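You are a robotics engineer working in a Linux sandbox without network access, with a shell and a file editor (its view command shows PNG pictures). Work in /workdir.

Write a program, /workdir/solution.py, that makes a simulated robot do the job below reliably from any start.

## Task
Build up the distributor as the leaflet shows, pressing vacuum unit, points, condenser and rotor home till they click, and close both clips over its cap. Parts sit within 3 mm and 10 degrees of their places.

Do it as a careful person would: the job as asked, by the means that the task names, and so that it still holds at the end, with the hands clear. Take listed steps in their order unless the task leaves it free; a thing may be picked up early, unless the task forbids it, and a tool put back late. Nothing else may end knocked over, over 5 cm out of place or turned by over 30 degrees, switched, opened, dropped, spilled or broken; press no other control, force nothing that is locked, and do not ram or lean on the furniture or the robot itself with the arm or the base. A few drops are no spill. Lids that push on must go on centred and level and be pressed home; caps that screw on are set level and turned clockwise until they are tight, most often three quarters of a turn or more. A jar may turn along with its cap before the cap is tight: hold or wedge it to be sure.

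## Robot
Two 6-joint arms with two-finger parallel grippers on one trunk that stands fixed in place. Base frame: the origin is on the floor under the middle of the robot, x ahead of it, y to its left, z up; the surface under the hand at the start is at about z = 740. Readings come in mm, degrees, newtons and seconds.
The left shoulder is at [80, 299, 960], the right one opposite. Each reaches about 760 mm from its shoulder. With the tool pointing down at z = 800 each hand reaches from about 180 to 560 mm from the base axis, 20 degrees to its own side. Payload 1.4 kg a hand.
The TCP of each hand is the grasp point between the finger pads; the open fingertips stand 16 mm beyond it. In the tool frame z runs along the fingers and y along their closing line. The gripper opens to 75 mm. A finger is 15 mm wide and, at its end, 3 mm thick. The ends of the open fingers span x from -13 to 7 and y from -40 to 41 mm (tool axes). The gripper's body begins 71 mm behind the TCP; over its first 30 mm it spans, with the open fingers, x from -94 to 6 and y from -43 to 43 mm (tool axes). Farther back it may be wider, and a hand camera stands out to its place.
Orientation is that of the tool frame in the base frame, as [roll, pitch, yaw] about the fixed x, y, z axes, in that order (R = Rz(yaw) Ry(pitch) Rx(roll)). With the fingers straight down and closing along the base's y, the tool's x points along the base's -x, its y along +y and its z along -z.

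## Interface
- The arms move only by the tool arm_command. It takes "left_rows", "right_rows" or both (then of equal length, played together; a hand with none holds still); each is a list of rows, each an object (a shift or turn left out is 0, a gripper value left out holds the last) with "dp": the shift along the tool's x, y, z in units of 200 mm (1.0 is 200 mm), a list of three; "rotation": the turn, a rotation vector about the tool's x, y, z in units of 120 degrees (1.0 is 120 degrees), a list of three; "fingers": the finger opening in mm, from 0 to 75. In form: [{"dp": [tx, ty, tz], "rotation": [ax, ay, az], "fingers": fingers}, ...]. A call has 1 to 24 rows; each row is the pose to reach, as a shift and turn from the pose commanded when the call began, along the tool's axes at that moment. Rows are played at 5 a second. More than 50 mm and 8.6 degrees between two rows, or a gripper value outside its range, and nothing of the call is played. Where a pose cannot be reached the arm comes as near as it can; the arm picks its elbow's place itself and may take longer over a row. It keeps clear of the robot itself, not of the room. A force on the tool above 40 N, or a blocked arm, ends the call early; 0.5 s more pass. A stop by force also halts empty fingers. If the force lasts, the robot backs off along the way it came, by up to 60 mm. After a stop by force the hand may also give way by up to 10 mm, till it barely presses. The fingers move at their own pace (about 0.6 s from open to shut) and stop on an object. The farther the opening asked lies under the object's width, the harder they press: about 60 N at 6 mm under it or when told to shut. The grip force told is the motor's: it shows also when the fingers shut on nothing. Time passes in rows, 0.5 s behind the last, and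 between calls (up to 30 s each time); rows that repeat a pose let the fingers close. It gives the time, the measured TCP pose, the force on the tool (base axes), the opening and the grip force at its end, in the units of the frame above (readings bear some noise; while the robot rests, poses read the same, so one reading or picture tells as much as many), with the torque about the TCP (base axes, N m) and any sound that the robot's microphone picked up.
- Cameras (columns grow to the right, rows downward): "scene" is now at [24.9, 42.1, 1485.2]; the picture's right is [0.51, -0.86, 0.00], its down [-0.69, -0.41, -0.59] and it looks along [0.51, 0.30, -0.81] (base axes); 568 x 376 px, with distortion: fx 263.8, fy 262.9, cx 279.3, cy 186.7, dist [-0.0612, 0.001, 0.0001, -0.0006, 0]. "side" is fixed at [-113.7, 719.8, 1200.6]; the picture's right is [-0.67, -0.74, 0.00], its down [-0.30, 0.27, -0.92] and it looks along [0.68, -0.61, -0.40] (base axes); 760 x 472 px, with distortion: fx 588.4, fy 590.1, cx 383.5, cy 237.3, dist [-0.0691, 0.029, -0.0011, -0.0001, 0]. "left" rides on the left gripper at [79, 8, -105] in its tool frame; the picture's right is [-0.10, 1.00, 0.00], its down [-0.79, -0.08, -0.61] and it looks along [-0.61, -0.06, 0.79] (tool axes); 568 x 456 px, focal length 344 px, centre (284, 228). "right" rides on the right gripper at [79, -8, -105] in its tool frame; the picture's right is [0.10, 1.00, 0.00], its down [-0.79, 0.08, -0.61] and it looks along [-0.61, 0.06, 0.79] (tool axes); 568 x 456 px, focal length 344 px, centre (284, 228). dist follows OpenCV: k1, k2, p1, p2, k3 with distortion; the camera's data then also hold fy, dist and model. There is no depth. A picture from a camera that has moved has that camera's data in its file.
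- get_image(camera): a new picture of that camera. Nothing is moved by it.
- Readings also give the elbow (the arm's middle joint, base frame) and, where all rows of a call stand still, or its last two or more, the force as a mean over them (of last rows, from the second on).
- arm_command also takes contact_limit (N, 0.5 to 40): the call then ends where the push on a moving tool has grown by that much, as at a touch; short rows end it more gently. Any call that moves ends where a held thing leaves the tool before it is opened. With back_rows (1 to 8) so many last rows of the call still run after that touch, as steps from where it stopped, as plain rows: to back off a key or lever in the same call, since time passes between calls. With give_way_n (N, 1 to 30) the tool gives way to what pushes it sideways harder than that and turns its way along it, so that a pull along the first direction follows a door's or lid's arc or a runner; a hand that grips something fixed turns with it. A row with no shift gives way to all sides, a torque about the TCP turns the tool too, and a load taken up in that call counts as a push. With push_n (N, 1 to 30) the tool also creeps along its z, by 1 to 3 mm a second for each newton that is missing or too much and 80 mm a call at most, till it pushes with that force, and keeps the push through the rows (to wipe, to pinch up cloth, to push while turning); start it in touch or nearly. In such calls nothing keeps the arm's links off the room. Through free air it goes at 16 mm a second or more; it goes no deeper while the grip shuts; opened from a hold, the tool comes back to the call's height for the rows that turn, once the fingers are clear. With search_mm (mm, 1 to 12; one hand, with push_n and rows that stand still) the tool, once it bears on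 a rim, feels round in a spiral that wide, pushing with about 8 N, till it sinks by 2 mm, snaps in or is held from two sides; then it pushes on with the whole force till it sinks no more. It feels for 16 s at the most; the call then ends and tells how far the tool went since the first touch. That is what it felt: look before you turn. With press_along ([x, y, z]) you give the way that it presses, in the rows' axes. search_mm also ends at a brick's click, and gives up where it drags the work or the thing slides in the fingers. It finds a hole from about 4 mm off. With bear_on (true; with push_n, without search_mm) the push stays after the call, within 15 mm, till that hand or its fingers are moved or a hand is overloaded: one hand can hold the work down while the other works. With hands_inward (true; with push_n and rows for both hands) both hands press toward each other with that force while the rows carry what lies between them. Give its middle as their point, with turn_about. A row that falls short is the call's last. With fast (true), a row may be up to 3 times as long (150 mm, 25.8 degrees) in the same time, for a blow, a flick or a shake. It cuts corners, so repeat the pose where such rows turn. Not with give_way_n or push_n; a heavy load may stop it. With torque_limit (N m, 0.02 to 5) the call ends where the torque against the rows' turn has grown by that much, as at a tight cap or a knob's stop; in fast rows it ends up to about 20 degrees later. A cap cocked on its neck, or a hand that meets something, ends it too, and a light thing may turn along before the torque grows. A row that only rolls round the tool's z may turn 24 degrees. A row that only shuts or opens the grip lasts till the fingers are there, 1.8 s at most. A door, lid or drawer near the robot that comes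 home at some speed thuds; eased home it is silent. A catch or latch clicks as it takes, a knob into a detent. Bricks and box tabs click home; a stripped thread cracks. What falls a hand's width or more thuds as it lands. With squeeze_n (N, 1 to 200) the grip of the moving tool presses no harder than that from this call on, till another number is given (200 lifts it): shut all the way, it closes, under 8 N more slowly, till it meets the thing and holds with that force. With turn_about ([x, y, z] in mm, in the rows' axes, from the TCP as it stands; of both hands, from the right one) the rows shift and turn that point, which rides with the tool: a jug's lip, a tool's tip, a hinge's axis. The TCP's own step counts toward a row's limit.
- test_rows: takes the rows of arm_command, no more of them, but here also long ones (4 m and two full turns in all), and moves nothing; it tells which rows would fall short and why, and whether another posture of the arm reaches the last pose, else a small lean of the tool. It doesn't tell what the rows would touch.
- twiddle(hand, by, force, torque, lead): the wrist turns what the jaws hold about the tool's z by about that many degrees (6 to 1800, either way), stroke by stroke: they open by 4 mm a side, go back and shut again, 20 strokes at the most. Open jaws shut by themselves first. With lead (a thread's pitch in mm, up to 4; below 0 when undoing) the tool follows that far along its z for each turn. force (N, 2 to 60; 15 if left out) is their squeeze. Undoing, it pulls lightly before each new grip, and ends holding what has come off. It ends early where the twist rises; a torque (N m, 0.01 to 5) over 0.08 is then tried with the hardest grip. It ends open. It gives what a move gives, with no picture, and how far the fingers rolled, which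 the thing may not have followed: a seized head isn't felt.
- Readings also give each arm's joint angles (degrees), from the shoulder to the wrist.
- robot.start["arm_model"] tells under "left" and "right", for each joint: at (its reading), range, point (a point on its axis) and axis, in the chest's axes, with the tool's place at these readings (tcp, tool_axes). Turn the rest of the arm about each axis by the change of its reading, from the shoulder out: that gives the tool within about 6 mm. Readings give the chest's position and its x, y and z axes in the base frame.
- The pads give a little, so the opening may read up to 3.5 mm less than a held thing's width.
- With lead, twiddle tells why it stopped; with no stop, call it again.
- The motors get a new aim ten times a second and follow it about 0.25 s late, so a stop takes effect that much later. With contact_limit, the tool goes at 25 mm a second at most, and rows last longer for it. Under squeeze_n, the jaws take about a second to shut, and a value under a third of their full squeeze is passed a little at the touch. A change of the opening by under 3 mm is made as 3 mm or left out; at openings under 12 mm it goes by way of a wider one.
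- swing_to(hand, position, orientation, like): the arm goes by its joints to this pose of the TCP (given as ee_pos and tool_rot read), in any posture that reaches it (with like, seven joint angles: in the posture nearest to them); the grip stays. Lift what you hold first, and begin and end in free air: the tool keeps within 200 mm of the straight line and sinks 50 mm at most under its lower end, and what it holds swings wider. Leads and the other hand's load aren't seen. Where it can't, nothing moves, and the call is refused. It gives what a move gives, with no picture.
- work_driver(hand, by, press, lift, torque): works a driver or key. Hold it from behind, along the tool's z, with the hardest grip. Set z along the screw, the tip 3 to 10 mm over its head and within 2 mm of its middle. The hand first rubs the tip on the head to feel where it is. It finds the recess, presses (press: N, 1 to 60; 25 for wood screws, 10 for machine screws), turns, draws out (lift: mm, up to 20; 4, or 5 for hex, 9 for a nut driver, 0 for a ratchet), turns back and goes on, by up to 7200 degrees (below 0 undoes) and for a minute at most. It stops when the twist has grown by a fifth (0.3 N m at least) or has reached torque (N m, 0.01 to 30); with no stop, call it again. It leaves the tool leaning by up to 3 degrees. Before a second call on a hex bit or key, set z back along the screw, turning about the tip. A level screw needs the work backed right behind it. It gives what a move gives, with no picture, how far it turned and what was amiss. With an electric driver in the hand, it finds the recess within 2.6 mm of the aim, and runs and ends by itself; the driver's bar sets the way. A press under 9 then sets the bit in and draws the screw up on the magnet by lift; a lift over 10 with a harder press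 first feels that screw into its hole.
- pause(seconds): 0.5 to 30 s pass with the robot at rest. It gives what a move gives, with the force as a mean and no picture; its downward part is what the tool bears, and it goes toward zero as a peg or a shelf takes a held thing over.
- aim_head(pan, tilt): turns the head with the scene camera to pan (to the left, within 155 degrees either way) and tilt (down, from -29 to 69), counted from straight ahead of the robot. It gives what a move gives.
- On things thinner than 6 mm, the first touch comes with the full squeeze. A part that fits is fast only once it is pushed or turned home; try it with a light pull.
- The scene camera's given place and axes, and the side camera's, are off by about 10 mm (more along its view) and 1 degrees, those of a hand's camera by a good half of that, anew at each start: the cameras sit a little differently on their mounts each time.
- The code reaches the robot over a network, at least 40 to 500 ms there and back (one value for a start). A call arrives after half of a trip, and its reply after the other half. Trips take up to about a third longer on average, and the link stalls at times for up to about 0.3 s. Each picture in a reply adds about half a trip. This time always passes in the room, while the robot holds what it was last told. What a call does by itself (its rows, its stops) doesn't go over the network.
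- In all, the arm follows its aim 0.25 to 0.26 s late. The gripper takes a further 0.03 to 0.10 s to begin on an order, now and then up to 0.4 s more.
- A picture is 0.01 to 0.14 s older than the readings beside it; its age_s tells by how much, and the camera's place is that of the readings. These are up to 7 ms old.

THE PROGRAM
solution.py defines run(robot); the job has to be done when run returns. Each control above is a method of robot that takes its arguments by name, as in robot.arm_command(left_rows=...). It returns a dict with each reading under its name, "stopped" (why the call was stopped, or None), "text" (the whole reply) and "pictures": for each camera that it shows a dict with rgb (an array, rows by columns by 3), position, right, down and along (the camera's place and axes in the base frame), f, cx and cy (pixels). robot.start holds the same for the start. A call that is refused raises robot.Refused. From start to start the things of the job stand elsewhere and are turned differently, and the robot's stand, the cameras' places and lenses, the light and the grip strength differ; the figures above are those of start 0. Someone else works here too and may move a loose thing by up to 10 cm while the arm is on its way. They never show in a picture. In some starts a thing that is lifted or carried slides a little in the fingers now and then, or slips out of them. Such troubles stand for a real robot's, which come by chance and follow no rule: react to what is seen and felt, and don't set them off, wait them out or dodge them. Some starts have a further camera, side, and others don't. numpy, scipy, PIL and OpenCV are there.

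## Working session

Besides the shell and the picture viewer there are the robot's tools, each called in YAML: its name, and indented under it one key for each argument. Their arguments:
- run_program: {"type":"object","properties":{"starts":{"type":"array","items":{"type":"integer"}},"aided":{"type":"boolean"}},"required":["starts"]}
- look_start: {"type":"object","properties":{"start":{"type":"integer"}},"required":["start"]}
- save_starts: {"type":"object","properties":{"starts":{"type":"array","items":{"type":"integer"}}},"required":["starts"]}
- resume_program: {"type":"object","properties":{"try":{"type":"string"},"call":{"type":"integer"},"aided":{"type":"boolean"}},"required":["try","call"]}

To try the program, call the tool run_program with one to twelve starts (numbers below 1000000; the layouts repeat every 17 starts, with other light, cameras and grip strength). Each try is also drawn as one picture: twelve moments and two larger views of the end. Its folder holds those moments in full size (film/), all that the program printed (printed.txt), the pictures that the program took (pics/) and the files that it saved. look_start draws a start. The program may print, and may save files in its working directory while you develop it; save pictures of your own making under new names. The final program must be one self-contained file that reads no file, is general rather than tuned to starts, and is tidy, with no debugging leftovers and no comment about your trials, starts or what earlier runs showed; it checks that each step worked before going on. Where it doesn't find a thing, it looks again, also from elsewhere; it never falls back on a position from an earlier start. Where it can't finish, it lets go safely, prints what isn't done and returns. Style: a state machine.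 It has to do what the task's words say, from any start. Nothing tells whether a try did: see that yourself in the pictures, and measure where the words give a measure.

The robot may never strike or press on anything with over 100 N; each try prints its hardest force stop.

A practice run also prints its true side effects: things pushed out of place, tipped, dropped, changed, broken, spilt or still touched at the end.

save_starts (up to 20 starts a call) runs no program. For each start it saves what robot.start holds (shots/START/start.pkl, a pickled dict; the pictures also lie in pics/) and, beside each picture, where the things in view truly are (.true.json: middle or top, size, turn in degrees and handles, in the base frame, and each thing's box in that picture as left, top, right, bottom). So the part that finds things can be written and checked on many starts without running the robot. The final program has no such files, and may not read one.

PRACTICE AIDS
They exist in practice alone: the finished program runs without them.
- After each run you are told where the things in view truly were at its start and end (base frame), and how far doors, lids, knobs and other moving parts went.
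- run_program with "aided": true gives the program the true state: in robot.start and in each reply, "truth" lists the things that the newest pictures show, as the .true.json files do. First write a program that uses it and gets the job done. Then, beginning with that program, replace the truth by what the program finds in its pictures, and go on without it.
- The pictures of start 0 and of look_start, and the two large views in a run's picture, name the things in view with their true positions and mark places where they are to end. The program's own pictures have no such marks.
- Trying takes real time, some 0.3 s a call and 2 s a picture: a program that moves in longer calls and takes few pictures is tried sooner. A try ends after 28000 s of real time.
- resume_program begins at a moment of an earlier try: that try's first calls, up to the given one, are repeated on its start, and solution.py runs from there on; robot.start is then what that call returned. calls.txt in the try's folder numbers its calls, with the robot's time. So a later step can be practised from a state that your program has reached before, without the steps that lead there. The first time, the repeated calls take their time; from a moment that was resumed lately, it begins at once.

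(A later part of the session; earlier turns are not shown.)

run_program:
  starts: [0]
  aided: true

```text
start 0: the program ran to its end; ended at 13 s after 19 calls; force stops 0; side effects: none; picture: runs/003_start0/film.png
truly, at the start (base frame, mm): breaker plate middle [429.0, 418.0, 749.0], turned 0.0 degrees; distributor shaft middle [379.0, 137.0, 762.0], turned 63.0 degrees; advance weight middle [577.0, 300.0, 744.0], turned -10.0 degrees; advance weight middle [571.0, 90.0, 744.0], turned -10.0 degrees; distributor cap middle [418.0, -71.0, 790.0], turned -145.0 degrees; vacuum unit middle [373.0, 313.0, 763.0], turned -110.0 degrees; breaker points middle [519.0, 464.0, 747.0], turned 4.0 degrees; condenser middle [306.0, 320.0, 748.0], turned 35.0 degrees; rotor middle [441.0, 41.0, 749.0], turned 94.0 degrees; left spring clip middle [513.0, 256.0, 812.0], turned to 75.0 degrees (shut 0.0, open 75.0); right spring clip middle [513.0, 94.0, 812.0], turned to 75.0 degrees (shut 0.0, open 75.0)
truly, at the end (base frame, mm): breaker plate middle [429.0, 418.0, 749.0], turned 0.0 degrees; distributor shaft middle [379.0, 137.0, 762.0], turned 63.0 degrees; advance weight middle [577.0, 300.0, 744.0], turned -10.0 degrees; advance weight middle [571.0, 90.0, 744.0], turned -10.0 degrees; distributor cap middle [418.0, -71.0, 790.0], turned -145.0 degrees; vacuum unit middle [373.0, 313.0, 763.0], turned -110.0 degrees; breaker points middle [519.0, 464.0, 747.0], turned 4.0 degrees; condenser middle [306.0, 320.0, 748.0], turned 35.0 degrees; rotor middle [441.0, 41.0, 749.0], turned 94.0 degrees; left spring clip middle [513.0, 256.0, 812.0], turned to 75.0 degrees (shut 0.0, open 75.0); right spring clip middle [513.0, 94.0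, 812.0], turned to 75.0 degrees (shut 0.0, open 75.0); distributor leaflet middle [763.0, 123.0, 873.0], turned -90.0 degrees; brass thrust washer middle [398.0, -435.0, 744.0], turned -90.0 degrees; zinc anode middle [398.0, -510.0, 747.0], turned -90.0 degrees; new propeller middle [523.0, -500.0, 757.0], turned -90.0 degrees
truly, parts that move: left spring clip turns from 0 (shut) to 75 (open) degrees: 75 at the start, 75 to 75 on the way, 75 at the end; right spring clip turns from 0 (shut) to 75 (open) degrees: 75 at the start, 75 to 75 on the way, 75 at the end
e': 'breaker points', 'centre': [519.0, 464.0, 747.0], 'size': [14.0, 28.0, 17.0], 'yaw': 4.0, 'tilt': 90, 'foot_top_z': [740.0, 754.0]}, {'name': 'condenser', 'centre': [306.0, 320.0, 748.0], 'size': [16.0, 24.0, 17.0], 'yaw': 35.0, 'tilt': 0, 'foot_top_z': [740.0, 757.0]}, {'name': 'rotor', 'centre': [441.0, 41.0, 749.0], 'size': [42.0, 24.0, 18.0], 'yaw': 94.0, 'tilt': 0, 'foot_top_z': [740.0, 758.0]}, {'name': 'left spring clip', 'centre': [513.0, 256.0, 812.0], 'moves': 'turns', 'axis': [-1.0, 0.0, 0.0], 'pivot': [513.0, 231.0, 806.0], 'now': 75.0, 'shut_open': [0.0, 75.0]}, {'name': 'right spring clip', 'centre': [513.0, 94.0, 812.0], 'moves': 'turns', 'axis': [1.0, 0.0, 0.0], 'pivot': [513.0, 119.0, 806.0], 'now': 75.0, 'shut_open': [0.0, 75.0]}, {'name': 'distributor leaflet', 'centre': [763.0, 123.0, 873.0], 'size': [420.0, 193.0, 265.0], 'yaw': -90.0, 'tilt': 0, 'foot_top_z': [740.0, 1005.0]}, {'name': 'brass thrust washer', 'centre': [398.0, -435.0, 744.0], 'size': [29.0, 29.0, 8.0], 'yaw': -90.0, 'tilt': 0, 'foot_top_z': [740.0, 748.0]}, {'name': 'zinc anode', 'centre': [398.0, -510.0, 747.0], 'size': [37.0, 37.0, 14.0], 'yaw': -90.0, 'tilt': 0, 'foot_top_z': [740.0, 754.0]}, {'name': 'new propeller',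 'centre': [523.0, -500.0, 757.0], 'size': [184.0, 72.0, 34.0], 'yaw': -90.0, 'tilt': 0, 'foot_top_z': [740.0, 774.0]}], 'pictures': {}}
dict_keys(['stopped', 'text', 't', 'left_ee_pos', 'left_tool_rot', 'left_wrist_force', 'left_wrist_torque', 'left_opening', 'left_finger_force', 'left_joint angles', 'left_elbow', 'right_ee_pos', 'right_tool_rot', 'right_wrist_force', 'right_wrist_torque', 'right_opening', 'right_finger_force', 'right_joint angles', 'right_elbow', 'chest position', 'chest axes', 'head pan, tilt', 'truth', 'pictures']) dict_keys([]) t: 12.7
left_ee_pos: [563.8, 177.3, 920.3]
left_tool_rot: [-179.9, 24.1, 179.8]
left_wrist_force: [1.2, 0.0, -0.1]
left_wrist_torque: [-0.02, 0.0, -0.01]
left_opening: 75.2
left_finger_force: 0.2
left_joint angles: [14.4, 46.2, 0.0, 54.1, 56.3, 95.7, 13.1]
left_elbow: [263.9, 248.0, 1142.9]
right_ee_pos: [253.2, -301.0, 999.6]
right_tool_rot: [-179.3, 0.1, 179.9]
right_wrist_force: [0.4, 0.0, -0.2]
right_wrist_torque: [-0.03, 0.0, -0.03]
right_opening: 75.2
right_finger_force: 0.0
right_joint angles: [0.2, -7.6, 0.0, 107.2, 80.3, 90.7, 0.4]
right_elbow: [45.0, -299.8, 1222.1]
chest position: [-0.1, -0.1, 960.0]
chest axes: [[1.0, 0.0, 0.0], [0.0, 1.0, 0.0], [0.0, 0.0, 1.0]]
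head pan, tilt: [20.1, 50.0]
```

```bash
cd /workdir; ls -R runs/003_start0; cut -c1-400 runs/003_start0/printed.txt | head -120; cat runs/003_start0/calls.txt
```

```text
runs/003_start0:
calls.txt
film
film.png
pics
printed.txt
solution.py

runs/003_start0/film:
00_0s.png
01_0s.png
02_5s.png
03_5s.png
04_5s.png
05_5s.png
06_10s.png
07_10s.png
08_10s.png
09_10s.png
10_13s.png
11_13s.png

runs/003_start0/pics:
000_left.json
000_left.png
000_right.json
000_right.png
000_scene.json
000_scene.png
000_side.json
000_side.png
003_left.json
003_left.png
005_left.json
005_left.png
007_left.json
007_left.png
010_left.json
010_left.png
012_left.json
012_left.png
014_left.json
014_left.png
016_left.json
016_left.png
/workdir/runs/003_start0 ['.link', 'solution.py', 'printed.txt', 'pics']
dict_keys(['stopped', 'text', 't', 'left_ee_pos', 'left_tool_rot', 'left_wrist_force', 'left_wrist_torque', 'left_opening', 'left_finger_force', 'left_joint angles', 'left_elbow', 'right_ee_pos', 'right_tool_rot', 'right_wrist_force', 'right_wrist_torque', 'right_opening', 'right_finger_force', 'right_joint angles', 'right_elbow', 'chest position', 'chest axes', 'head pan, tilt', 'truth', 'picture
[{'name': 'breaker plate', 'centre': [429.0, 418.0, 749.0], 'size': [82.0, 74.0, 18.0], 'yaw': 0.0, 'tilt': 0, 'foot_top_z': [740.0, 758.0]}, {'name': 'distributor shaft', 'centre': [379.0, 137.0, 762.0], 'size': [70.0, 70.0, 94.0], 'yaw': 63.0, 'tilt': 65, 'foot_top_z': [710.0, 815.0]}, {'name': 'advance weight', 'centre': [577.0, 300.0, 744.0], 'size': [32.0, 37.0, 9.0], 'yaw': -10.0, 'tilt': 0,
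dict_keys(['stopped', 'text', 't', 'left_ee_pos', 'left_tool_rot', 'left_wrist_force', 'left_wrist_torque', 'left_opening', 'left_finger_force', 'left_joint angles', 'left_elbow', 'right_ee_pos', 'right_tool_rot', 'right_wrist_force', 'right_wrist_torque', 'right_opening', 'right_finger_force', 'right_joint angles', 'right_elbow', 'chest position', 'chest axes', 'head pan, tilt', 'truth', 'picture
t: 1.4
left_ee_pos: [267.1, 290.2, 991.5]
left_tool_rot: [179.4, -0.1, 179.6]
left_wrist_force: [0.6, 0.5, 0.4]
left_wrist_torque: [-0.01, -0.05, -0.01]
left_opening: 75.2
left_finger_force: 0.1
left_joint angles: [2.7, -4.5, 0.0, 106.3, 78.3, 90.6, 2.3]
left_elbow: [59.0, 300.1, 1222.9]
right_ee_pos: [255.3, -301.0, 999.5]
right_tool_rot: [-179.3, 0.5, 179.9]
right_wrist_force: [2.3, 1.0, 1.4]
right_wrist_torque: [-0.05, -0.01, -0.04]
right_opening: 75.2
right_finger_force: 0.0
right_joint angles: [0.2, -7.5, 0.0, 107.0, 79.9, 90.7, 0.4]
right_elbow: [45.9, -300.1, 1221.8]
chest position: [-0.1, -0.1, 960.0]
chest axes: [[1.0, -0.0001, 0.0], [0.0001, 1.0, 0.0], [0.0, 0.0, 1.0]]
head pan, tilt: [30.7, 53.6]
t: 3.0
left_ee_pos: [516.2, 176.5, 1003.7]
left_tool_rot: [-179.6, 19.8, 179.9]
left_wrist_force: [-3.3, 0.3, -2.4]
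left_wrist_torque: [-0.01, 0.04, -0.02]
left_opening: 75.2
left_finger_force: 0.1
left_joint angles: [15.5, 42.2, 0.0, 40.8, 77.7, 94.8, 14.5]
left_elbow: [250.2, 247.1, 1156.0]
right_ee_pos: [253.6, -301.1, 999.8]
right_tool_rot: [-179.3, 0.2, 179.9]
right_wrist_force: [0.8, -0.9, 0.8]
right_wrist_torque: [-0.04, -0.02, 0.0]
right_opening: 75.2
right_finger_force: 0.0
right_joint angles: [0.2, -7.6, 0.0, 107.1, 80.2, 90.7, 0.4]
right_elbow: [45.0, -299.8, 1222.1]
chest position: [-0.1, -0.1, 960.0]
chest axes: [[1.0, -0.0001, 0.0], [0.0001, 1.0, 0.0], [0.0, 0.0, 1.0]]
head pan, tilt: [30.7, 53.6]
dict_keys(['stopped', 'text', 'taken', 'truth', 'pictures']) taken
t: 4.5
left_ee_pos: [598.0, 255.8, 971.9]
left_tool_rot: [179.9, 26.3, -179.6]
left_wrist_force: [-2.4, 0.5, 0.8]
left_wrist_torque: [0.0, 0.03, 0.02]
left_opening: 75.2
left_finger_force: 0.0
left_joint angles: [5.1, 60.3, 0.0, 16.0, 77.5, 92.5, 4.9]
left_elbow: [307.9, 277.9, 1090.9]
right_ee_pos: [253.5, -300.9, 999.8]
right_tool_rot: [-179.3, 0.2, 179.9]
right_wrist_force: [1.5, -0.6, 0.6]
right_wrist_torque: [-0.04, 0.0, 0.02]
right_opening: 75.2
right_finger_force: 0.1
right_joint angles: [0.3, -7.6, 0.0, 107.2, 80.3, 90.7, 0.4]
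right_elbow: [45.0, -299.8, 1222.1]
chest position: [-0.1, -0.1, 960.0]
chest axes: [[1.0, 0.0, 0.0], [0.0, 1.0, 0.0], [0.0, 0.0, 1.0]]
head pan, tilt: [30.7, 53.6]
dict_keys(['stopped', 'text', 'taken', 'truth', 'pictures']) taken
ref it found no way there; nothing moved
dict_keys(['stopped', 'text', 'taken', 'truth', 'pictures']) taken
ref it found no way there; nothing moved
dict_keys(['stopped', 'text', 'taken', 'truth', 'pictures']) taken
t: 6.9
left_ee_pos: [601.9, 255.7, 899.0]
left_tool_rot: [179.9, 25.5, -179.7]
left_wrist_force: [0.1, -0.7, -0.3]
left_wrist_torque: [0.03, -0.03, 0.05]
left_opening: 75.2
left_finger_force: 0.1
left_joint angles: [5.0, 52.1, 0.0, 48.9, 53.7, 92.4, 4.8]
left_elbow: [287.0, 280.1, 1122.0]
right_ee_pos: [253.4, -301.0, 999.7]
right_tool_rot: [-179.3, 0.2, 179.9]
right_wrist_force: [0.0, 0.1, 0.0]
right_wrist_torque: [0.0, -0.02, -0.03]
right_opening: 75.2
right_finger_force: 0.0
right_joint angles: [0.2, -7.6, 0.0, 107.2, 80.3, 90.7, 0.4]
right_elbow: [45.0, -299.8, 1222.1]
chest position: [-0.1, -0.1, 960.0]
chest axes: [[1.0, 0.0, 0.0], [0.0, 1.0, 0.0], [0.0, 0.0, 1.0]]
head pan, tilt: [30.7, 53.6]
dict_keys(['stopped', 'text', 'taken', 'truth', 'pictures']) taken
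t: 8.3
left_ee_pos: [599.8, 172.7, 904.8]
left_tool_rot: [-179.4, 25.5, 179.6]
left_wrist_force: [-4.7, 1.8, 0.2]
left_wrist_torque: [-0.03, -0.01, -0.06]
left_opening: 75.2
left_finger_force: 0.2
left_joint angles: [13.9, 57.4, 0.0, 37.6, 60.0, 95.2, 12.2]
left_elbow: [294.9, 242.0, 1102.0]
right_ee_pos: [253.3, -300.9, 999.7]
right_tool_rot: [-179.3, 0.2, 179.9]
right_wrist_force: [0.7, 0.4, 1.3]
right_wrist_torque: [-0.01, 0.0, -0.02]
right_opening: 75.2
right_finger_force: 0.1
right_joint angles: [0.2, -7.6, 0.0, 107.2, 80.3, 90.7, 0.4]
right_elbow: [45.0, -299.8, 1222.1]
chest position: [-0.1, -0.1, 960.0]
chest axes: [[1.0, 0.0, 0.0], [0.0, 1.0, 0.0], [0.0, 0.0, 1.0]]
head pan, tilt: [30.7, 53.6]
dict_keys(['stopped', 'text', 'taken', 'truth', 'pictures']) taken
ref it found no way there; nothing moved
dict_keys(['stopped', 'text', 'taken', 'truth', 'pictures']) taken
dict_keys(['stopped', 'text', 't', 'left_ee_pos', 'left_tool_rot', 'left_wrist_force', 'left_wrist_torque', 'left_opening', 'left_finger_force', 'left_joint angles', 'left_elbow', 'right_ee_pos', 'right_tool_rot', 'right_wrist_force', 'right_wrist_torque', 'right_opening', 'right_finger_force', 'right_joint angles', 'right_elbow', "left joints allow a turn about the tool's z of", 'chest position',
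t: 10.0
left_ee_pos: [563.9, 177.4, 920.4]
left_tool_rot: [-179.9, 24.1, 179.9]
left_wrist_force: [3.4, -1.3, 0.8]
left_wrist_torque: [0.0, 0.03, -0.01]
1 1.4 s swing_to
2 3.0 s swing_to
3 3.2 s get_image
4 4.5 s swing_to
5 4.6 s get_image
6 5.1 s get_image
7 5.6 s get_image
8 6.9 s swing_to
9 7.1 s get_image
10 8.3 s swing_to
11 8.4 s get_image
12 8.9 s get_image
13 10.0 s arm_command
14 10.2 s test_rows
15 11.4 s pause
16 12.7 s aim_head
```

View /workdir/runs/003_start0/film.png

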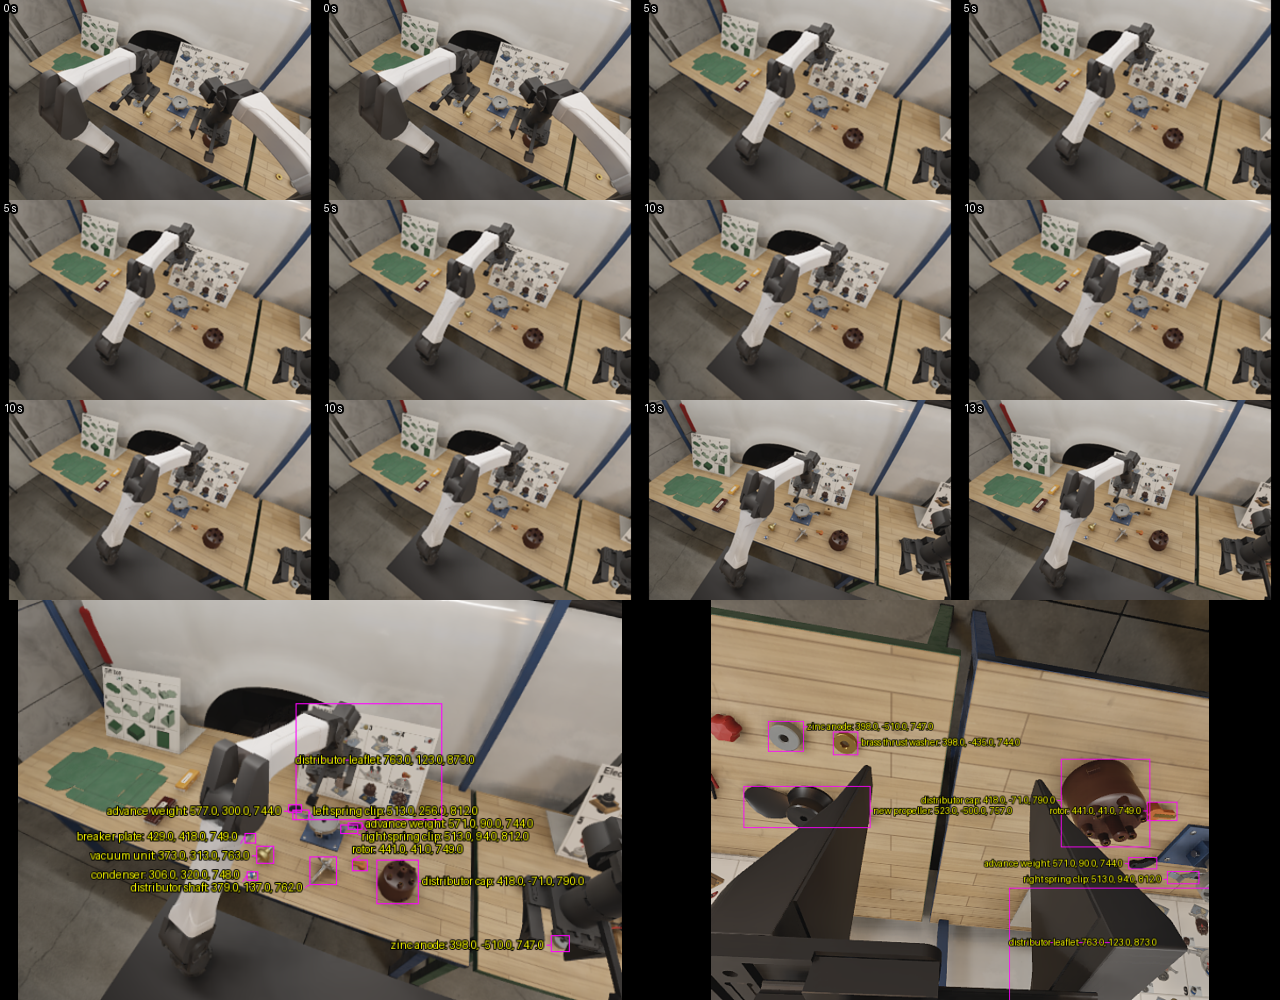

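```bash
cd /workdir; cat > mont.py <<'E'
import sys,cv2,numpy as np
# usage: mont.py out cols scale [rot] files...
out=sys.argv[1]; cols=int(sys.argv[2]); sc=float(sys.argv[3]); fs=sys.argv[4:]
rot=False
if fs[0]=='rot': rot=True; fs=fs[1:]
ims=[]
for f in fs:
    im=cv2.imread(f)
    if rot: im=im[::-1,::-1].copy()
    im=cv2.resize(im,None,fx=sc,fy=sc,interpolation=cv2.INTER_CUBIC if sc>1 else cv2.INTER_AREA)
    cv2.putText(im,'/'.join(f.split('/')[-1:])[:-4],(4,14),0,0.5,(0,255,255),1)
    ims.append(im)
h=max(i.shape[0] for i in ims); w=max(i.shape[1] for i in ims)
rows=(len(ims)+cols-1)//cols
M=np.zeros((rows*h,cols*w,3),np.uint8)
for k,i in enumerate(ims): M[k//cols*h:k//cols*h+i.shape[0],k%cols*w:k%cols*w+i.shape[1]]=i
cv2.imwrite(out,M)
E
mkdir -p v; python3 mont.py v/a.png 2 1.3 rot runs/003_start0/pics/{003,005,010,014}_left.png; cut -c1-600 runs/003_start0/printed.txt | sed -n 120,150p
```

```text
left_wrist_torque: [0.0, 0.03, -0.01]
left_opening: 75.2
left_finger_force: 0.0
left_joint angles: [14.4, 46.1, 0.0, 54.1, 56.2, 95.7, 13.1]
left_elbow: [263.9, 248.0, 1142.9]
right_ee_pos: [253.3, -301.0, 999.7]
right_tool_rot: [-179.3, 0.2, 179.9]
right_wrist_force: [1.2, -0.6, 0.6]
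right_wrist_torque: [-0.04, -0.02, -0.02]
right_opening: 75.2
right_finger_force: 0.0
right_joint angles: [0.2, -7.6, 0.0, 107.2, 80.3, 90.7, 0.4]
right_elbow: [45.0, -299.8, 1222.1]
left joints allow a turn about the tool's z of: [130.0, -100.0]
chest position: [-0.1, -0.1, 960.0]
chest axes: [[1.0, 0.0, 0.0], [0.0, 1.0, 0.0], [0.0, 0.0, 1.0]]
head pan, tilt: [30.7, 53.6]
{'stopped': None, 'text': "left hand would fall short: row 2 (row 2: the arm can't take that pose from this posture; short by 571.0 mm and 0.0 degrees; no clear posture reaches the last pose from here)", 'left hand would fall short': "row 2 (row 2: the arm can't take that pose from this posture; short by 571.0 mm and 0.0 degrees; no clear posture reaches the last pose from here)", 'truth': [{'name': 'breaker plate', 'centre': [429.0, 418.0, 749.0], 'size': [82.0, 74.0, 18.0], 'yaw': 0.0, 'tilt': 0, 'foot_top_z': [740.0, 758.0]}, {'name': 'distributor shaft', 'centre': [379.0, 137.0, 762.0], 's
{'stopped': None, 'text': 't: 11.4\nleft_ee_pos: [563.8, 177.4, 920.3]\nleft_tool_rot: [-179.9, 24.1, 179.9]\nleft_wrist_force: [1.7, -0.3, 0.1]\nleft_mean force: [1.81, -0.24, -0.16]\nleft_wrist_torque: [0.0, 0.05, -0.05]\nleft_opening: 75.2\nleft_finger_force: 0.0\nleft_joint angles: [14.4, 46.2, 0.0, 54.1, 56.3, 95.7, 13.1]\nleft_elbow: [263.9, 248.0, 1142.9]\nright_ee_pos: [253.2, -301.0, 999.7]\nright_tool_rot: [-179.3, 0.2, 179.9]\nright_wrist_force: [0.8, -0.4, 0.7]\nright_mean force: [0.87, 0.15, 0.46]\nright_wrist_torque: [-0.01, -0.02, -0.04]\nright_opening: 75.2\nright_finger_force:
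dict_keys(['stopped', 'text', 't', 'left_ee_pos', 'left_tool_rot', 'left_wrist_force', 'left_wrist_torque', 'left_opening', 'left_finger_force', 'left_joint angles', 'left_elbow', 'right_ee_pos', 'right_tool_rot', 'right_wrist_force', 'right_wrist_torque', 'right_opening', 'right_finger_force', 'right_joint angles', 'right_elbow', 'chest position', 'chest axes', 'head pan, tilt', 'truth', 'pictures']) dict_keys([]) t: 12.7
left_ee_pos: [563.8, 177.3, 920.3]
left_tool_rot: [-179.9, 24.1, 179.8]
left_wrist_force: [1.2, 0.0, -0.1]
left_wrist_torque: [-0.02, 0.0, -0.01]
left_opening: 75.2
left_finger_force: 0.2
left_joint angles: [14.4, 46.2, 0.0, 54.1, 56.3, 95.7, 13.1]
left_elbow: [263.9, 248.0, 1142.9]
right_ee_pos: [253.2, -301.0, 999.6]
right_tool_rot: [-179.3, 0.1, 179.9]
right_wrist_force: [0.4, 0.0, -0.2]
```

View /workdir/v/a.png

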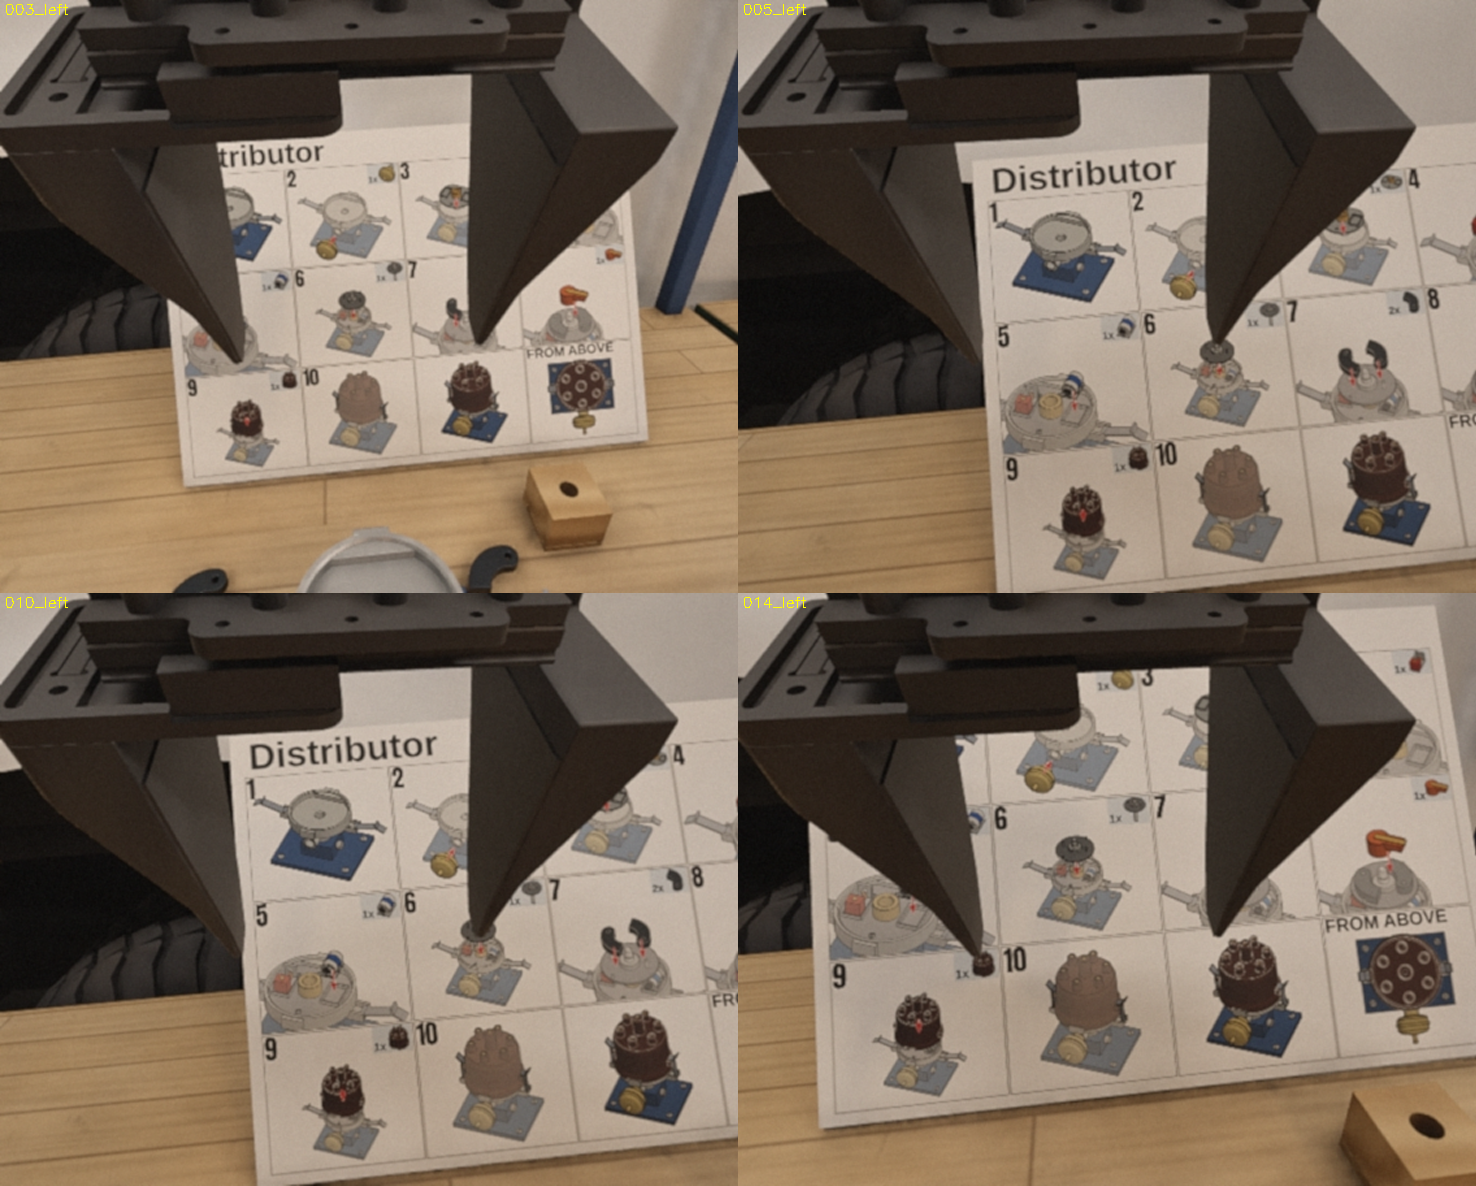

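```bash
cd /workdir; python3 - <<'E'
import pickle,numpy as np
from scipy.spatial.transform import Rotation as Rot
np.set_printoptions(precision=2,suppress=True,linewidth=150)
for s in (0,1,3):
  d=pickle.load(open(f'shots/{s}/start.pkl','rb'))
  for h in ('left','right'):
    m=d['arm_model'][h]
    idx=[0,1,3,4,5,6]
    at=np.array(m['at'])[idx]; P=np.array(m['point'])[idx]; A=np.array(m['axis'])[idx]
    q=np.array([0,0,90,90,90,0.])
    R=np.eye(3);t=np.zeros(3)
    out=[]
    for i in range(6):
        out.append((R@P[i]+t,R@A[i]))
        Ri=Rot.from_rotvec(A[i]/np.linalg.norm(A[i])*np.radians(q[i]-at[i])).as_matrix()
        t=R@(P[i]-Ri@P[i])+t; R=R@Ri
    print(s,h)
    for o in out: print('  ',*o)
    print('  tcp',R@np.array(m['tcp'])+t, (R@np.array(m['tool_axes']).T).ravel())
E
```

```text
0 left
   [ 60.  300.  -40.9] [ 0.  0. -1.]
   [ 80.02 299.94   0.  ] [0. 1. 0.]
   [ 80.03 299.97 264.  ] [ 0.  1. -0.]
   [325.03 299.95 323.97] [0. 1. 0.]
   [364.47 300.   250.02] [ 1. -0. -0.]
   [324.96 299.97 214.67] [0. 0. 1.]
  tcp [280.98 299.98  83.71] [-1.  0. -0.  0.  1. -0.  0. -0. -1.]
0 right
   [  60.  -300.   -40.9] [0. 0. 1.]
   [  79.97 -299.97   -0.  ] [0. 1. 0.]
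   [  80.02 -299.97  264.  ] [0. 1. 0.]
   [ 324.99 -299.98  324.04] [0. 1. 0.]
   [ 364.53 -300.01  250.08] [-1.  0. -0.]
   [ 325.01 -299.98  214.74] [ 0.  0. -1.]
  tcp [ 281.05 -300.01   83.78] [-1. -0.  0. -0.  1.  0. -0.  0. -1.]
1 left
   [ 60.  300.  -40.9] [ 0.  0. -1.]
   [ 79.98 299.99  -0.  ] [0. 1. 0.]
   [ 79.98 299.96 263.97] [0. 1. 0.]
   [324.96 299.97 324.06] [0. 1. 0.]
   [364.5  299.98 250.  ] [ 1. -0.  0.]
   [324.99 300.   214.76] [-0. -0.  1.]
  tcp [280.97 299.99  83.7 ] [-1. -0.  0. -0.  1.  0. -0.  0. -1.]
1 right
   [  60.  -300.   -40.9] [0. 0. 1.]
   [  79.95 -299.97   -0.  ] [0. 1. 0.]
   [  80.01 -299.94  264.06] [0. 1. 0.]
   [ 325.02 -299.98  323.99] [0. 1. 0.]
   [ 364.5  -299.98  250.  ] [-1.  0.  0.]
   [ 325.01 -300.01  214.68] [-0.  0. -1.]
  tcp [ 280.94 -299.97   83.69] [-1. -0. -0. -0.  1.  0.  0.  0. -1.]
3 left
   [ 60.  300.  -40.9] [ 0.  0. -1.]
   [ 80.   299.97   0.  ] [0. 1. 0.]
   [ 79.96 299.94 264.05] [0. 1. 0.]
   [325.03 300.   324.02] [0. 1. 0.]
   [364.47 300.03 250.02] [ 1. -0. -0.]
   [325.01 299.97 214.72] [-0.  0.  1.]
  tcp [281.02 299.95  83.74] [-1. -0.  0.  0.  1. -0. -0. -0. -1.]
3 right
   [  60.  -300.   -40.9] [0. 0. 1.]
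   [  80.04 -299.96    0.  ] [-0.  1.  0.]
   [  79.99 -299.93  263.99] [-0.  1.  0.]
   [ 324.98 -299.96  324.01] [-0.  1.  0.]
   [ 364.47 -299.99  250.05] [-1. -0. -0.]
   [ 324.97 -299.99  214.71] [ 0.  0. -1.]
  tcp [ 281.06 -300.     83.68] [-1.  0.  0.  0.  1.  0. -0.  0. -1.]
```

```bash
mkdir -p /workdir/src /workdir/exp; cd /workdir; cat > src/kin0.py <<'E'
import math, time, pickle
import numpy as np, cv2
from scipy.spatial.transform import Rotation as Rot

def rx(a):
    c,s=math.cos(math.radians(a)),math.sin(math.radians(a)); return np.array([[1,0,0],[0,c,-s],[0,s,c]])
def ry(a):
    c,s=math.cos(math.radians(a)),math.sin(math.radians(a)); return np.array([[c,0,s],[0,1,0],[-s,0,c]])
def rz(a):
    c,s=math.cos(math.radians(a)),math.sin(math.radians(a)); return np.array([[c,-s,0],[s,c,0],[0,0,1]])
def pose(R=None,p=(0,0,0)):
    T=np.eye(4)
    if R is not None: T[:3,:3]=R
    T[:3,3]=p; return T
def inv(T): return pose(T[:3,:3].T,-T[:3,:3].T@T[:3,3])
def unit(v): v=np.asarray(v,float); return v/np.linalg.norm(v)
def rotvec(R): return Rot.from_matrix(R).as_rotvec(degrees=True)
def rotmat(v): return Rot.from_rotvec(v,degrees=True).as_matrix()
DOWN=np.diag([-1.,1,-1])
SIDE={'left':1,'right':-1}
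QLO=np.array([-148,-88,2,-88,2,-118.]); QHI=np.array([173,118,175,88,178,118.])
FORE=math.hypot(245,60); FOREA=math.degrees(math.atan2(60,245))
def fk(hand,q):
    s=SIDE[hand]
    T=pose(rz(-s*q[0]),(60,300*s,960))@pose(ry(q[1]),(20,0,0))@pose(ry(q[2]-90),(0,0,264))@pose(ry(q[3]-90),(245,0,60))
    return T@pose(rx(s*(q[4]-90)),(0,0,-74))@pose(rz(s*q[5]))@pose(DOWN,(-44,0,-166.3))
def ik(hand,T):
    s=SIDE[hand]; R=T[:3,:3]
    W=T[:3,3]-R@[44,0,166.3]-[60,300*s,960]
    az=math.degrees(math.atan2(W[1],W[0]))
    M=rz(-az)@R@DOWN
    pitch=math.degrees(math.atan2(M[0,2],M[2,2])); roll=-math.degrees(math.asin(np.clip(M[1,2],-1,1)))
    spin=math.degrees(math.atan2(M[1,0],M[1,1]))
    r=math.hypot(W[0],W[1])-20+74*math.sin(math.radians(pitch)); h=W[2]+74*math.cos(math.radians(pitch))
    d=math.hypot(r,h); c=(d*d-264**2-FORE**2)/(2*264*FORE)
    if abs(c)>1: return None
    bend=math.degrees(math.acos(c))
    q1=math.degrees(math.atan2(r,h)-math.atan2(FORE*math.sin(math.radians(bend)),264+FORE*c))
    q2=bend+FOREA
    return np.array([-s*az,q1,q2,pitch-q1-q2+180,90+s*roll,s*spin])
def margin(hand,T):
    q=ik(hand,T)
    if q is None: return -99
    lo=QLO.copy(); lo[2]=FOREA+8
    return float(min((q-lo).min(),(QHI-q).min()))
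def read_pose(r,h): return pose(Rot.from_euler('xyz',r[h+'_tool_rot'],degrees=True).as_matrix(),r[h+'_ee_pos'])
def read_q(r,h): return np.array(r[h+'_joint angles'])[[0,1,3,4,5,6]]
def cam_pose(p): return pose(np.array([p['right'],p['down'],p['along']]).T,p['position'])
def mount(h):
    s=SIDE[h]
    z=unit([-0.6073,-0.0617*s,0.792]); x=np.array([-0.1,s,0])*s; x=unit(x-z*(x@z))
    return pose(np.array([x,np.cross(z,x),z]).T,(79,8*s,-105))
class Rig:
    def __init__(s,robot):
        s.robot=robot; s.r=robot.start; s.cmd={h:read_pose(s.r,h) for h in SIDE}; s.log=[]; s.pics=[]
    def swing(s,h,T):
        q=ik(h,T)
        kw={} if q is None else dict(like=[float(x) for x in np.insert(q,2,0)])
        s.r=s.robot.swing_to(hand=h,position=T[:3,3].tolist(),orientation=Rot.from_matrix(T[:3,:3]).as_euler('xyz',degrees=True).tolist(),**kw)
        s.cmd[h]=T.copy(); s.note('swing',h); return s.r
    def note(s,what,h):
        s.log.append((what,h,s.cmd[h].copy(),{k:v for k,v in s.r.items() if k not in('pictures','text')}))
    def move(s,h,T,fingers=None,mm=30,deg=7,hold=0,**kw):
        D=inv(s.cmd[h])@T; v=rotvec(D[:3,:3]); n=int(max(1,math.ceil(np.linalg.norm(D[:3,3])/mm),math.ceil(np.linalg.norm(v)/deg)))
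        if n+hold>24:
            s.move(h,s.cmd[h]@pose(rotmat(v/2),D[:3,3]/2),fingers,mm,deg,0,**kw); return s.move(h,T,fingers,mm,deg,hold,**kw)
        rows=[]
        for k in list(range(1,n+1))+[n]*hold:
            row={'dp':(D[:3,3]*k/n/200).tolist(),'rotation':(v*k/n/120).tolist()}
            if fingers is not None: row['fingers']=fingers
            rows.append(row)
        s.r=s.robot.arm_command(**{h+'_rows':rows},**kw); s.cmd[h]=T.copy(); s.note('move',h)
        if s.r['stopped']: print('STOP',s.r['stopped'])
        return s.r
    def pause(s,t,h='left'):
        s.r=s.robot.pause(seconds=t); s.note('pause',h); return s.r
    def look(s,c,tag=''):
        r=s.robot.get_image(camera=c); p=r['pictures'][c]
        s.pics.append(dict(p,cam=c,tag=tag,truth=r.get('truth'),r={k:v for k,v in s.r.items() if k not in('pictures','text','truth')})); return p
    def save(s):
        pickle.dump(dict(log=s.log,pics=s.pics),open('data.pkl','wb'))
def view_pose(target,d,yaw,pitch,off=21,roll=0):
    """tool pose whose camera sees target at distance d, off degrees from tool z"""
    R=rz(yaw)@ry(-pitch)@rx(roll)@DOWN
    ray=R@np.array([-math.sin(math.radians(off)),0,math.cos(math.radians(off))])
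    return pose(R,np.array(target)-d*ray-R@[79,0,-105])
E
cat > exp/e1.py <<'E'
def run(robot):
    g=Rig(robot)
    park={h:pose(DOWN,(260,380*SIDE[h],1000)) for h in SIDE}
    g.swing('left',park['left']); g.swing('right',park['right'])
    for h,cols in (('left',(0,1)),('right',(2,3))):
        g.swing(h,pose(rz(-25*SIDE[h])@ry(-20)@DOWN,(450,100*SIDE[h],1000)))
        for row in range(3):
            for c in cols:
                y=-15+150-100*c; l=(2.5-row)*85+8
                t=(576+l*math.sin(math.radians(27)),y,740+l*math.cos(math.radians(27)))
                T=view_pose(t,185,0,[35,30,22][row])
                print(h,row,c,T[:3,3].round(),margin(h,T))
                if margin(h,T)<0: continue
                g.move(h,T,hold=2); g.look(h,f'{row}{c}')
        g.move(h,pose(rz(-25*SIDE[h])@ry(-20)@DOWN,(450,100*SIDE[h],1000)))
        g.swing(h,park[h])
    g.save()
E
cat src/kin0.py exp/e1.py > solution.py
python3 - <<'E'
import sys; sys.path.insert(0,'src')
from kin0 import *
np.set_printoptions(precision=4,suppress=True,linewidth=150)
for s in (0,1,3):
  d=pickle.load(open(f'shots/{s}/start.pkl','rb'))
  for h in SIDE:
    T=read_pose(d,h); print(ik(h,T)-read_q(d,h), fk(h,read_q(d,h))[:3,3]-T[:3,3]); print((inv(T)@cam_pose(d['pictures'][h]))[:3].ravel())
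print(mount('left')[:3].ravel(),mount('right')[:3].ravel())
E
```

```text
[-0.0009  0.0942 -0.0631 -0.0071 -0.0045 -0.0008] [-0.3358  0.025   0.0844]
[  -0.0963   -0.7866   -0.6099   78.5334    0.9953   -0.0757   -0.0595    8.0499    0.0008   -0.6127    0.7903 -104.6845]
[-0.0322  0.0898 -0.1217  0.0885 -0.0471 -0.0325] [-0.136  -0.0338 -0.0166]
[   0.0978   -0.7868   -0.6095   78.9081    0.9952    0.0776    0.0595   -8.2381    0.0005   -0.6124    0.7906 -104.8835]
[-0.0031  0.014  -0.0621  0.0336 -0.0126 -0.0031] [-0.1142  0.037  -0.1997]
[  -0.0982   -0.7867   -0.6095   80.1691    0.9951   -0.0791   -0.0584    7.7569   -0.0023   -0.6122    0.7906 -104.6739]
[-0.0071  0.0014  0.0538 -0.0409  0.0334 -0.0076] [0.0887 0.1117 0.2238]
[   0.0967   -0.7871   -0.609    79.6969    0.9953    0.0754    0.0604   -7.4911   -0.0016   -0.6122    0.7907 -104.9471]
[ 0.0477  0.0309 -0.0551  0.0231 -0.0011  0.0477] [-0.1436  0.2452 -0.0961]
[  -0.0987   -0.787    -0.6089   79.7846    0.9951   -0.0776   -0.0611    8.29      0.0009   -0.612     0.7909 -104.6042]
[ 0.0006  0.0317 -0.0294  0.0747  0.0162  0.0008] [ 0.1823 -0.0292 -0.0194]
[   0.0968   -0.7872   -0.609    79.3972    0.9953    0.0765    0.0592   -7.5008    0.       -0.6119    0.7909 -104.8649]
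[  -0.1001   -0.7881   -0.6073   79.        0.995    -0.0788   -0.0617    8.        0.0008   -0.6105    0.792  -105.    ] [   0.1001   -0.7881   -0.6073   79.        0.995     0.0788    0.0617   -8.       -0.0008   -0.6105    0.792  -105.    ]
```

run_program:
  starts: [12]

```text
start 12: the program ran to its end; ended at 20 s after 14 calls; force stops 0; side effects: none; picture: runs/004_start12/film.png
truly, at the start (base frame, mm): breaker plate middle [269.0, 271.0, 749.0], turned -72.0 degrees; distributor shaft middle [279.0, 2.0, 762.0], turned 102.0 degrees; advance weight middle [287.0, -241.0, 744.0], turned 92.0 degrees; advance weight middle [305.0, -155.0, 744.0], turned 91.0 degrees; distributor cap middle [474.0, -292.0, 790.0], turned 168.0 degrees; vacuum unit middle [304.0, 149.0, 763.0], turned -118.0 degrees; breaker points middle [545.0, -34.0, 747.0], turned -167.0 degrees; condenser middle [554.0, 244.0, 748.0], turned 167.0 degrees; rotor middle [499.0, -50.0, 749.0], turned 125.0 degrees; right spring clip middle [413.0, -106.0, 812.0], turned to 75.0 degrees (shut 0.0, open 75.0); left spring clip middle [413.0, 56.0, 812.0], turned to 75.0 degrees (shut 0.0, open 75.0); distributor leaflet middle [672.0, -15.0, 873.0], turned -90.0 degrees
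truly, at the end (base frame, mm): breaker plate middle [269.0, 271.0, 749.0], turned -72.0 degrees; distributor shaft middle [279.0, 2.0, 762.0], turned 102.0 degrees; advance weight middle [287.0, -241.0, 744.0], turned 92.0 degrees; advance weight middle [305.0, -155.0, 744.0], turned 91.0 degrees; distributor cap middle [474.0, -292.0, 790.0], turned 168.0 degrees; vacuum unit middle [304.0, 149.0, 763.0], turned -118.0 degrees; breaker points middle [545.0, -34.0, 747.0], turned -167.0 degrees; condenser middle [554.0, 244.0, 748.0], turned 167.0 degrees; rotor middle [499.0, -50.0, 749.0], turned 125.0 degrees; jerky middle [308.0, 530.0, 750.0], turned 0.0 degrees; smoked cheese middle [463.0, 530.0, 751.0], turned 0.0 degrees; brass thrust washer middle [298.0, -635.0, 744.0], turned -90.0 degrees; right spring clip middle [413.0, -106.0, 812.0], turned to 75.0 degrees (shut 0.0, open 75.0); green gift box inner wall middle [373.0, 644.0, 741.0], turned to -0.0 degrees (shut 90.0, open 0.0); green gift box wall top middle [373.0, 673.0, 741.0], turned to -0.0 degrees (shut 90.0, open 0.0); left spring clip middle [413.0, 56.0, 812.0], turned to 75.0 degrees (shut 0.0, open 75.0)
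truly, parts that move: right spring clip turns from 0 (shut) to 75 (open) degrees: 75 at the start, 75 to 75 on the way, 75 at the end; left spring clip turns from 0 (shut) to 75 (open) degrees: 75 at the start, 75 to 75 on the way, 75 at the end; green gift box inner wall turns from 90 (shut) to 0 (open) degrees: -0 at the start, -0 to -0 on the way, -0 at the end; green gift box wall top turns from 90 (shut) to 0 (open) degrees: -0 at the start, -0 to -0 on the way, -0 at the end; green gift box left front ear turns from 90 (shut) to 0 (open) degrees: -0 at the start, -0 to -0 on the way, -0 at the end
left 0 0 [648. 135. 999.] -99
left 0 1 [648.  35. 999.] -99
left 1 0 [615. 135. 926.] -99
left 1 1 [615.  35. 926.] -99
left 2 0 [585. 135. 853.] 19.541960480767994
left 2 1 [585.  35. 853.] -99
right 0 2 [648. -65. 999.] -99
right 0 3 [ 648. -165.  999.] -99
right 1 2 [615. -65. 926.] -99
right 1 3 [ 615. -165.  926.] 9.238995125621269
right 2 2 [585. -65. 853.] -99
right 2 3 [ 585. -165.  853.] 26.705634529717425
```

```bash
cd /workdir; python3 - <<'E'
import re
s=open('src/kin0.py').read()
s=s.replace("z=unit([-0.6073,-0.0617*s,0.792]); x=np.array([-0.1,s,0])*s; x=unit(x-z*(x@z))","z=unit([-0.6092,-0.0597*s,0.7907]); x=np.array([-0.0975*s,0.9952,0]); x=unit(x-z*(x@z))").replace("(79,8*s,-105)","(79.3,7.9*s,-104.8)")
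open('src/kin0.py','w').write(s)
E
cat > exp/e1.py <<'E'
def run(robot):
    g=Rig(robot)
    park={h:pose(DOWN,(260,380*SIDE[h],1000)) for h in SIDE}
    g.swing('left',park['left']); g.swing('right',park['right'])
    n=np.array([-math.cos(math.radians(27)),0,math.sin(math.radians(27))])
    for h,cols in (('left',(0,1)),('right',(2,3))):
        mid=pose(rz(-25*SIDE[h])@ry(-30)@DOWN,(470,100*SIDE[h],980))
        g.swing(h,mid)
        for row in range(3):
            for c in cols:
                y=-15+150-100*c; l=(2.5-row)*85+8
                t=np.array((576+l*math.sin(math.radians(27)),y,740+l*math.cos(math.radians(27))))
                best=None
                for d in range(170,260,10):
                  for yaw in range(-30,31,10):
                    for p in range(15,65,5):
                        T=view_pose(t,d,yaw,p)
                        if margin(h,T)<6 or (T@[0,0,16,1])[2]<800 or (T@[90,0,-105,1])[2]<870: continue
                        if min(((T@[0,yy,16,1])[:3]-t)@n for yy in(-40,40))<25: continue
                        v=(T@[79,0,-105,1])[:3]-t
                        sc=(unit(v)@n)/d**2
                        if best is None or sc>best[0]: best=(sc,T,d,yaw,p)
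                print(h,row,c,best[2:])
                g.move(h,best[1],hold=2); g.look(h,f'{row}{c}')
        g.move(h,mid)
        g.swing(h,park[h])
    g.save()
E
cat src/kin0.py exp/e1.py > solution.py
```

```text
(no output)
```

run_program:
  starts: [12]

```text
start 12: the program ran to its end; ended at 39 s after 32 calls; force stops 0; side effects: none; picture: runs/005_start12/film.png
truly, at the start (base frame, mm): breaker plate middle [269.0, 271.0, 749.0], turned -72.0 degrees; distributor shaft middle [279.0, 2.0, 762.0], turned 102.0 degrees; advance weight middle [287.0, -241.0, 744.0], turned 92.0 degrees; advance weight middle [305.0, -155.0, 744.0], turned 91.0 degrees; distributor cap middle [474.0, -292.0, 790.0], turned 168.0 degrees; vacuum unit middle [304.0, 149.0, 763.0], turned -118.0 degrees; breaker points middle [545.0, -34.0, 747.0], turned -167.0 degrees; condenser middle [554.0, 244.0, 748.0], turned 167.0 degrees; rotor middle [499.0, -50.0, 749.0], turned 125.0 degrees; right spring clip middle [413.0, -106.0, 812.0], turned to 75.0 degrees (shut 0.0, open 75.0); left spring clip middle [413.0, 56.0, 812.0], turned to 75.0 degrees (shut 0.0, open 75.0); distributor leaflet middle [672.0, -15.0, 873.0], turned -90.0 degrees
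truly, at the end (base frame, mm): breaker plate middle [269.0, 271.0, 749.0], turned -72.0 degrees; distributor shaft middle [279.0, 2.0, 762.0], turned 102.0 degrees; advance weight middle [287.0, -241.0, 744.0], turned 92.0 degrees; advance weight middle [305.0, -155.0, 744.0], turned 91.0 degrees; distributor cap middle [474.0, -292.0, 790.0], turned 168.0 degrees; vacuum unit middle [304.0, 149.0, 763.0], turned -118.0 degrees; breaker points middle [545.0, -34.0, 747.0], turned -167.0 degrees; condenser middle [554.0, 244.0, 748.0], turned 167.0 degrees; rotor middle [499.0, -50.0, 749.0], turned 125.0 degrees; jerky middle [308.0, 530.0, 750.0], turned 0.0 degrees; smoked cheese middle [463.0, 530.0, 751.0], turned 0.0 degrees; brass thrust washer middle [298.0, -635.0, 744.0], turned -90.0 degrees; right spring clip middle [413.0, -106.0, 812.0], turned to 75.0 degrees (shut 0.0, open 75.0); green gift box inner wall middle [373.0, 644.0, 741.0], turned to -0.0 degrees (shut 90.0, open 0.0); green gift box wall top middle [373.0, 673.0, 741.0], turned to -0.0 degrees (shut 90.0, open 0.0); green gift box left front ear middle [260.0, 704.0, 741.0], turned to -0.0 degrees (shut 90.0, open 0.0)
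truly, parts that move: right spring clip turns from 0 (shut) to 75 (open) degrees: 75 at the start, 75 to 75 on the way, 75 at the end; left spring clip turns from 0 (shut) to 75 (open) degrees: 75 at the start, 75 to 75 on the way, 75 at the end; green gift box inner wall turns from 90 (shut) to 0 (open) degrees: -0 at the start, -0 to -0 on the way, -0 at the end; green gift box wall top turns from 90 (shut) to 0 (open) degrees: -0 at the start, -0 to -0 on the way, -0 at the end; green gift box left front ear turns from 90 (shut) to 0 (open) degrees: -0 at the start, -0 to -0 on the way, -0 at the end
left 0 0 (170, 0, 50)
left 0 1 (170, 0, 55)
left 1 0 (170, 0, 40)
left 1 1 (170, 0, 45)
left 2 0 (180, 0, 35)
left 2 1 (180, 0, 35)
right 0 2 (170, 10, 50)
right 0 3 (170, 0, 45)
right 1 2 (170, 0, 40)
right 1 3 (170, 0, 40)
right 2 2 (180, 0, 35)
right 2 3 (180, 0, 35)
```

```bash
cd /workdir; python3 - <<'E'
import pickle,cv2,numpy as np
d=pickle.load(open('runs/005_start12/data.pkl','rb'))
P={p['tag']:p['rgb'][::-1,::-1,::-1] for p in d['pics']}
def f(t): return cv2.resize(P[t][205:456,150:418],None,fx=2.4,fy=2.4,interpolation=cv2.INTER_CUBIC)
cv2.imwrite('v/a.png',np.vstack([np.hstack([f(t) for t in r]) for r in (('00','01','02'),('03','10','11'))]))
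cv2.imwrite('v/b.png',np.vstack([np.hstack([f(t) for t in r]) for r in (('12','13','20'),('21','22','23'))]))
E
```

```text
(no output)
```

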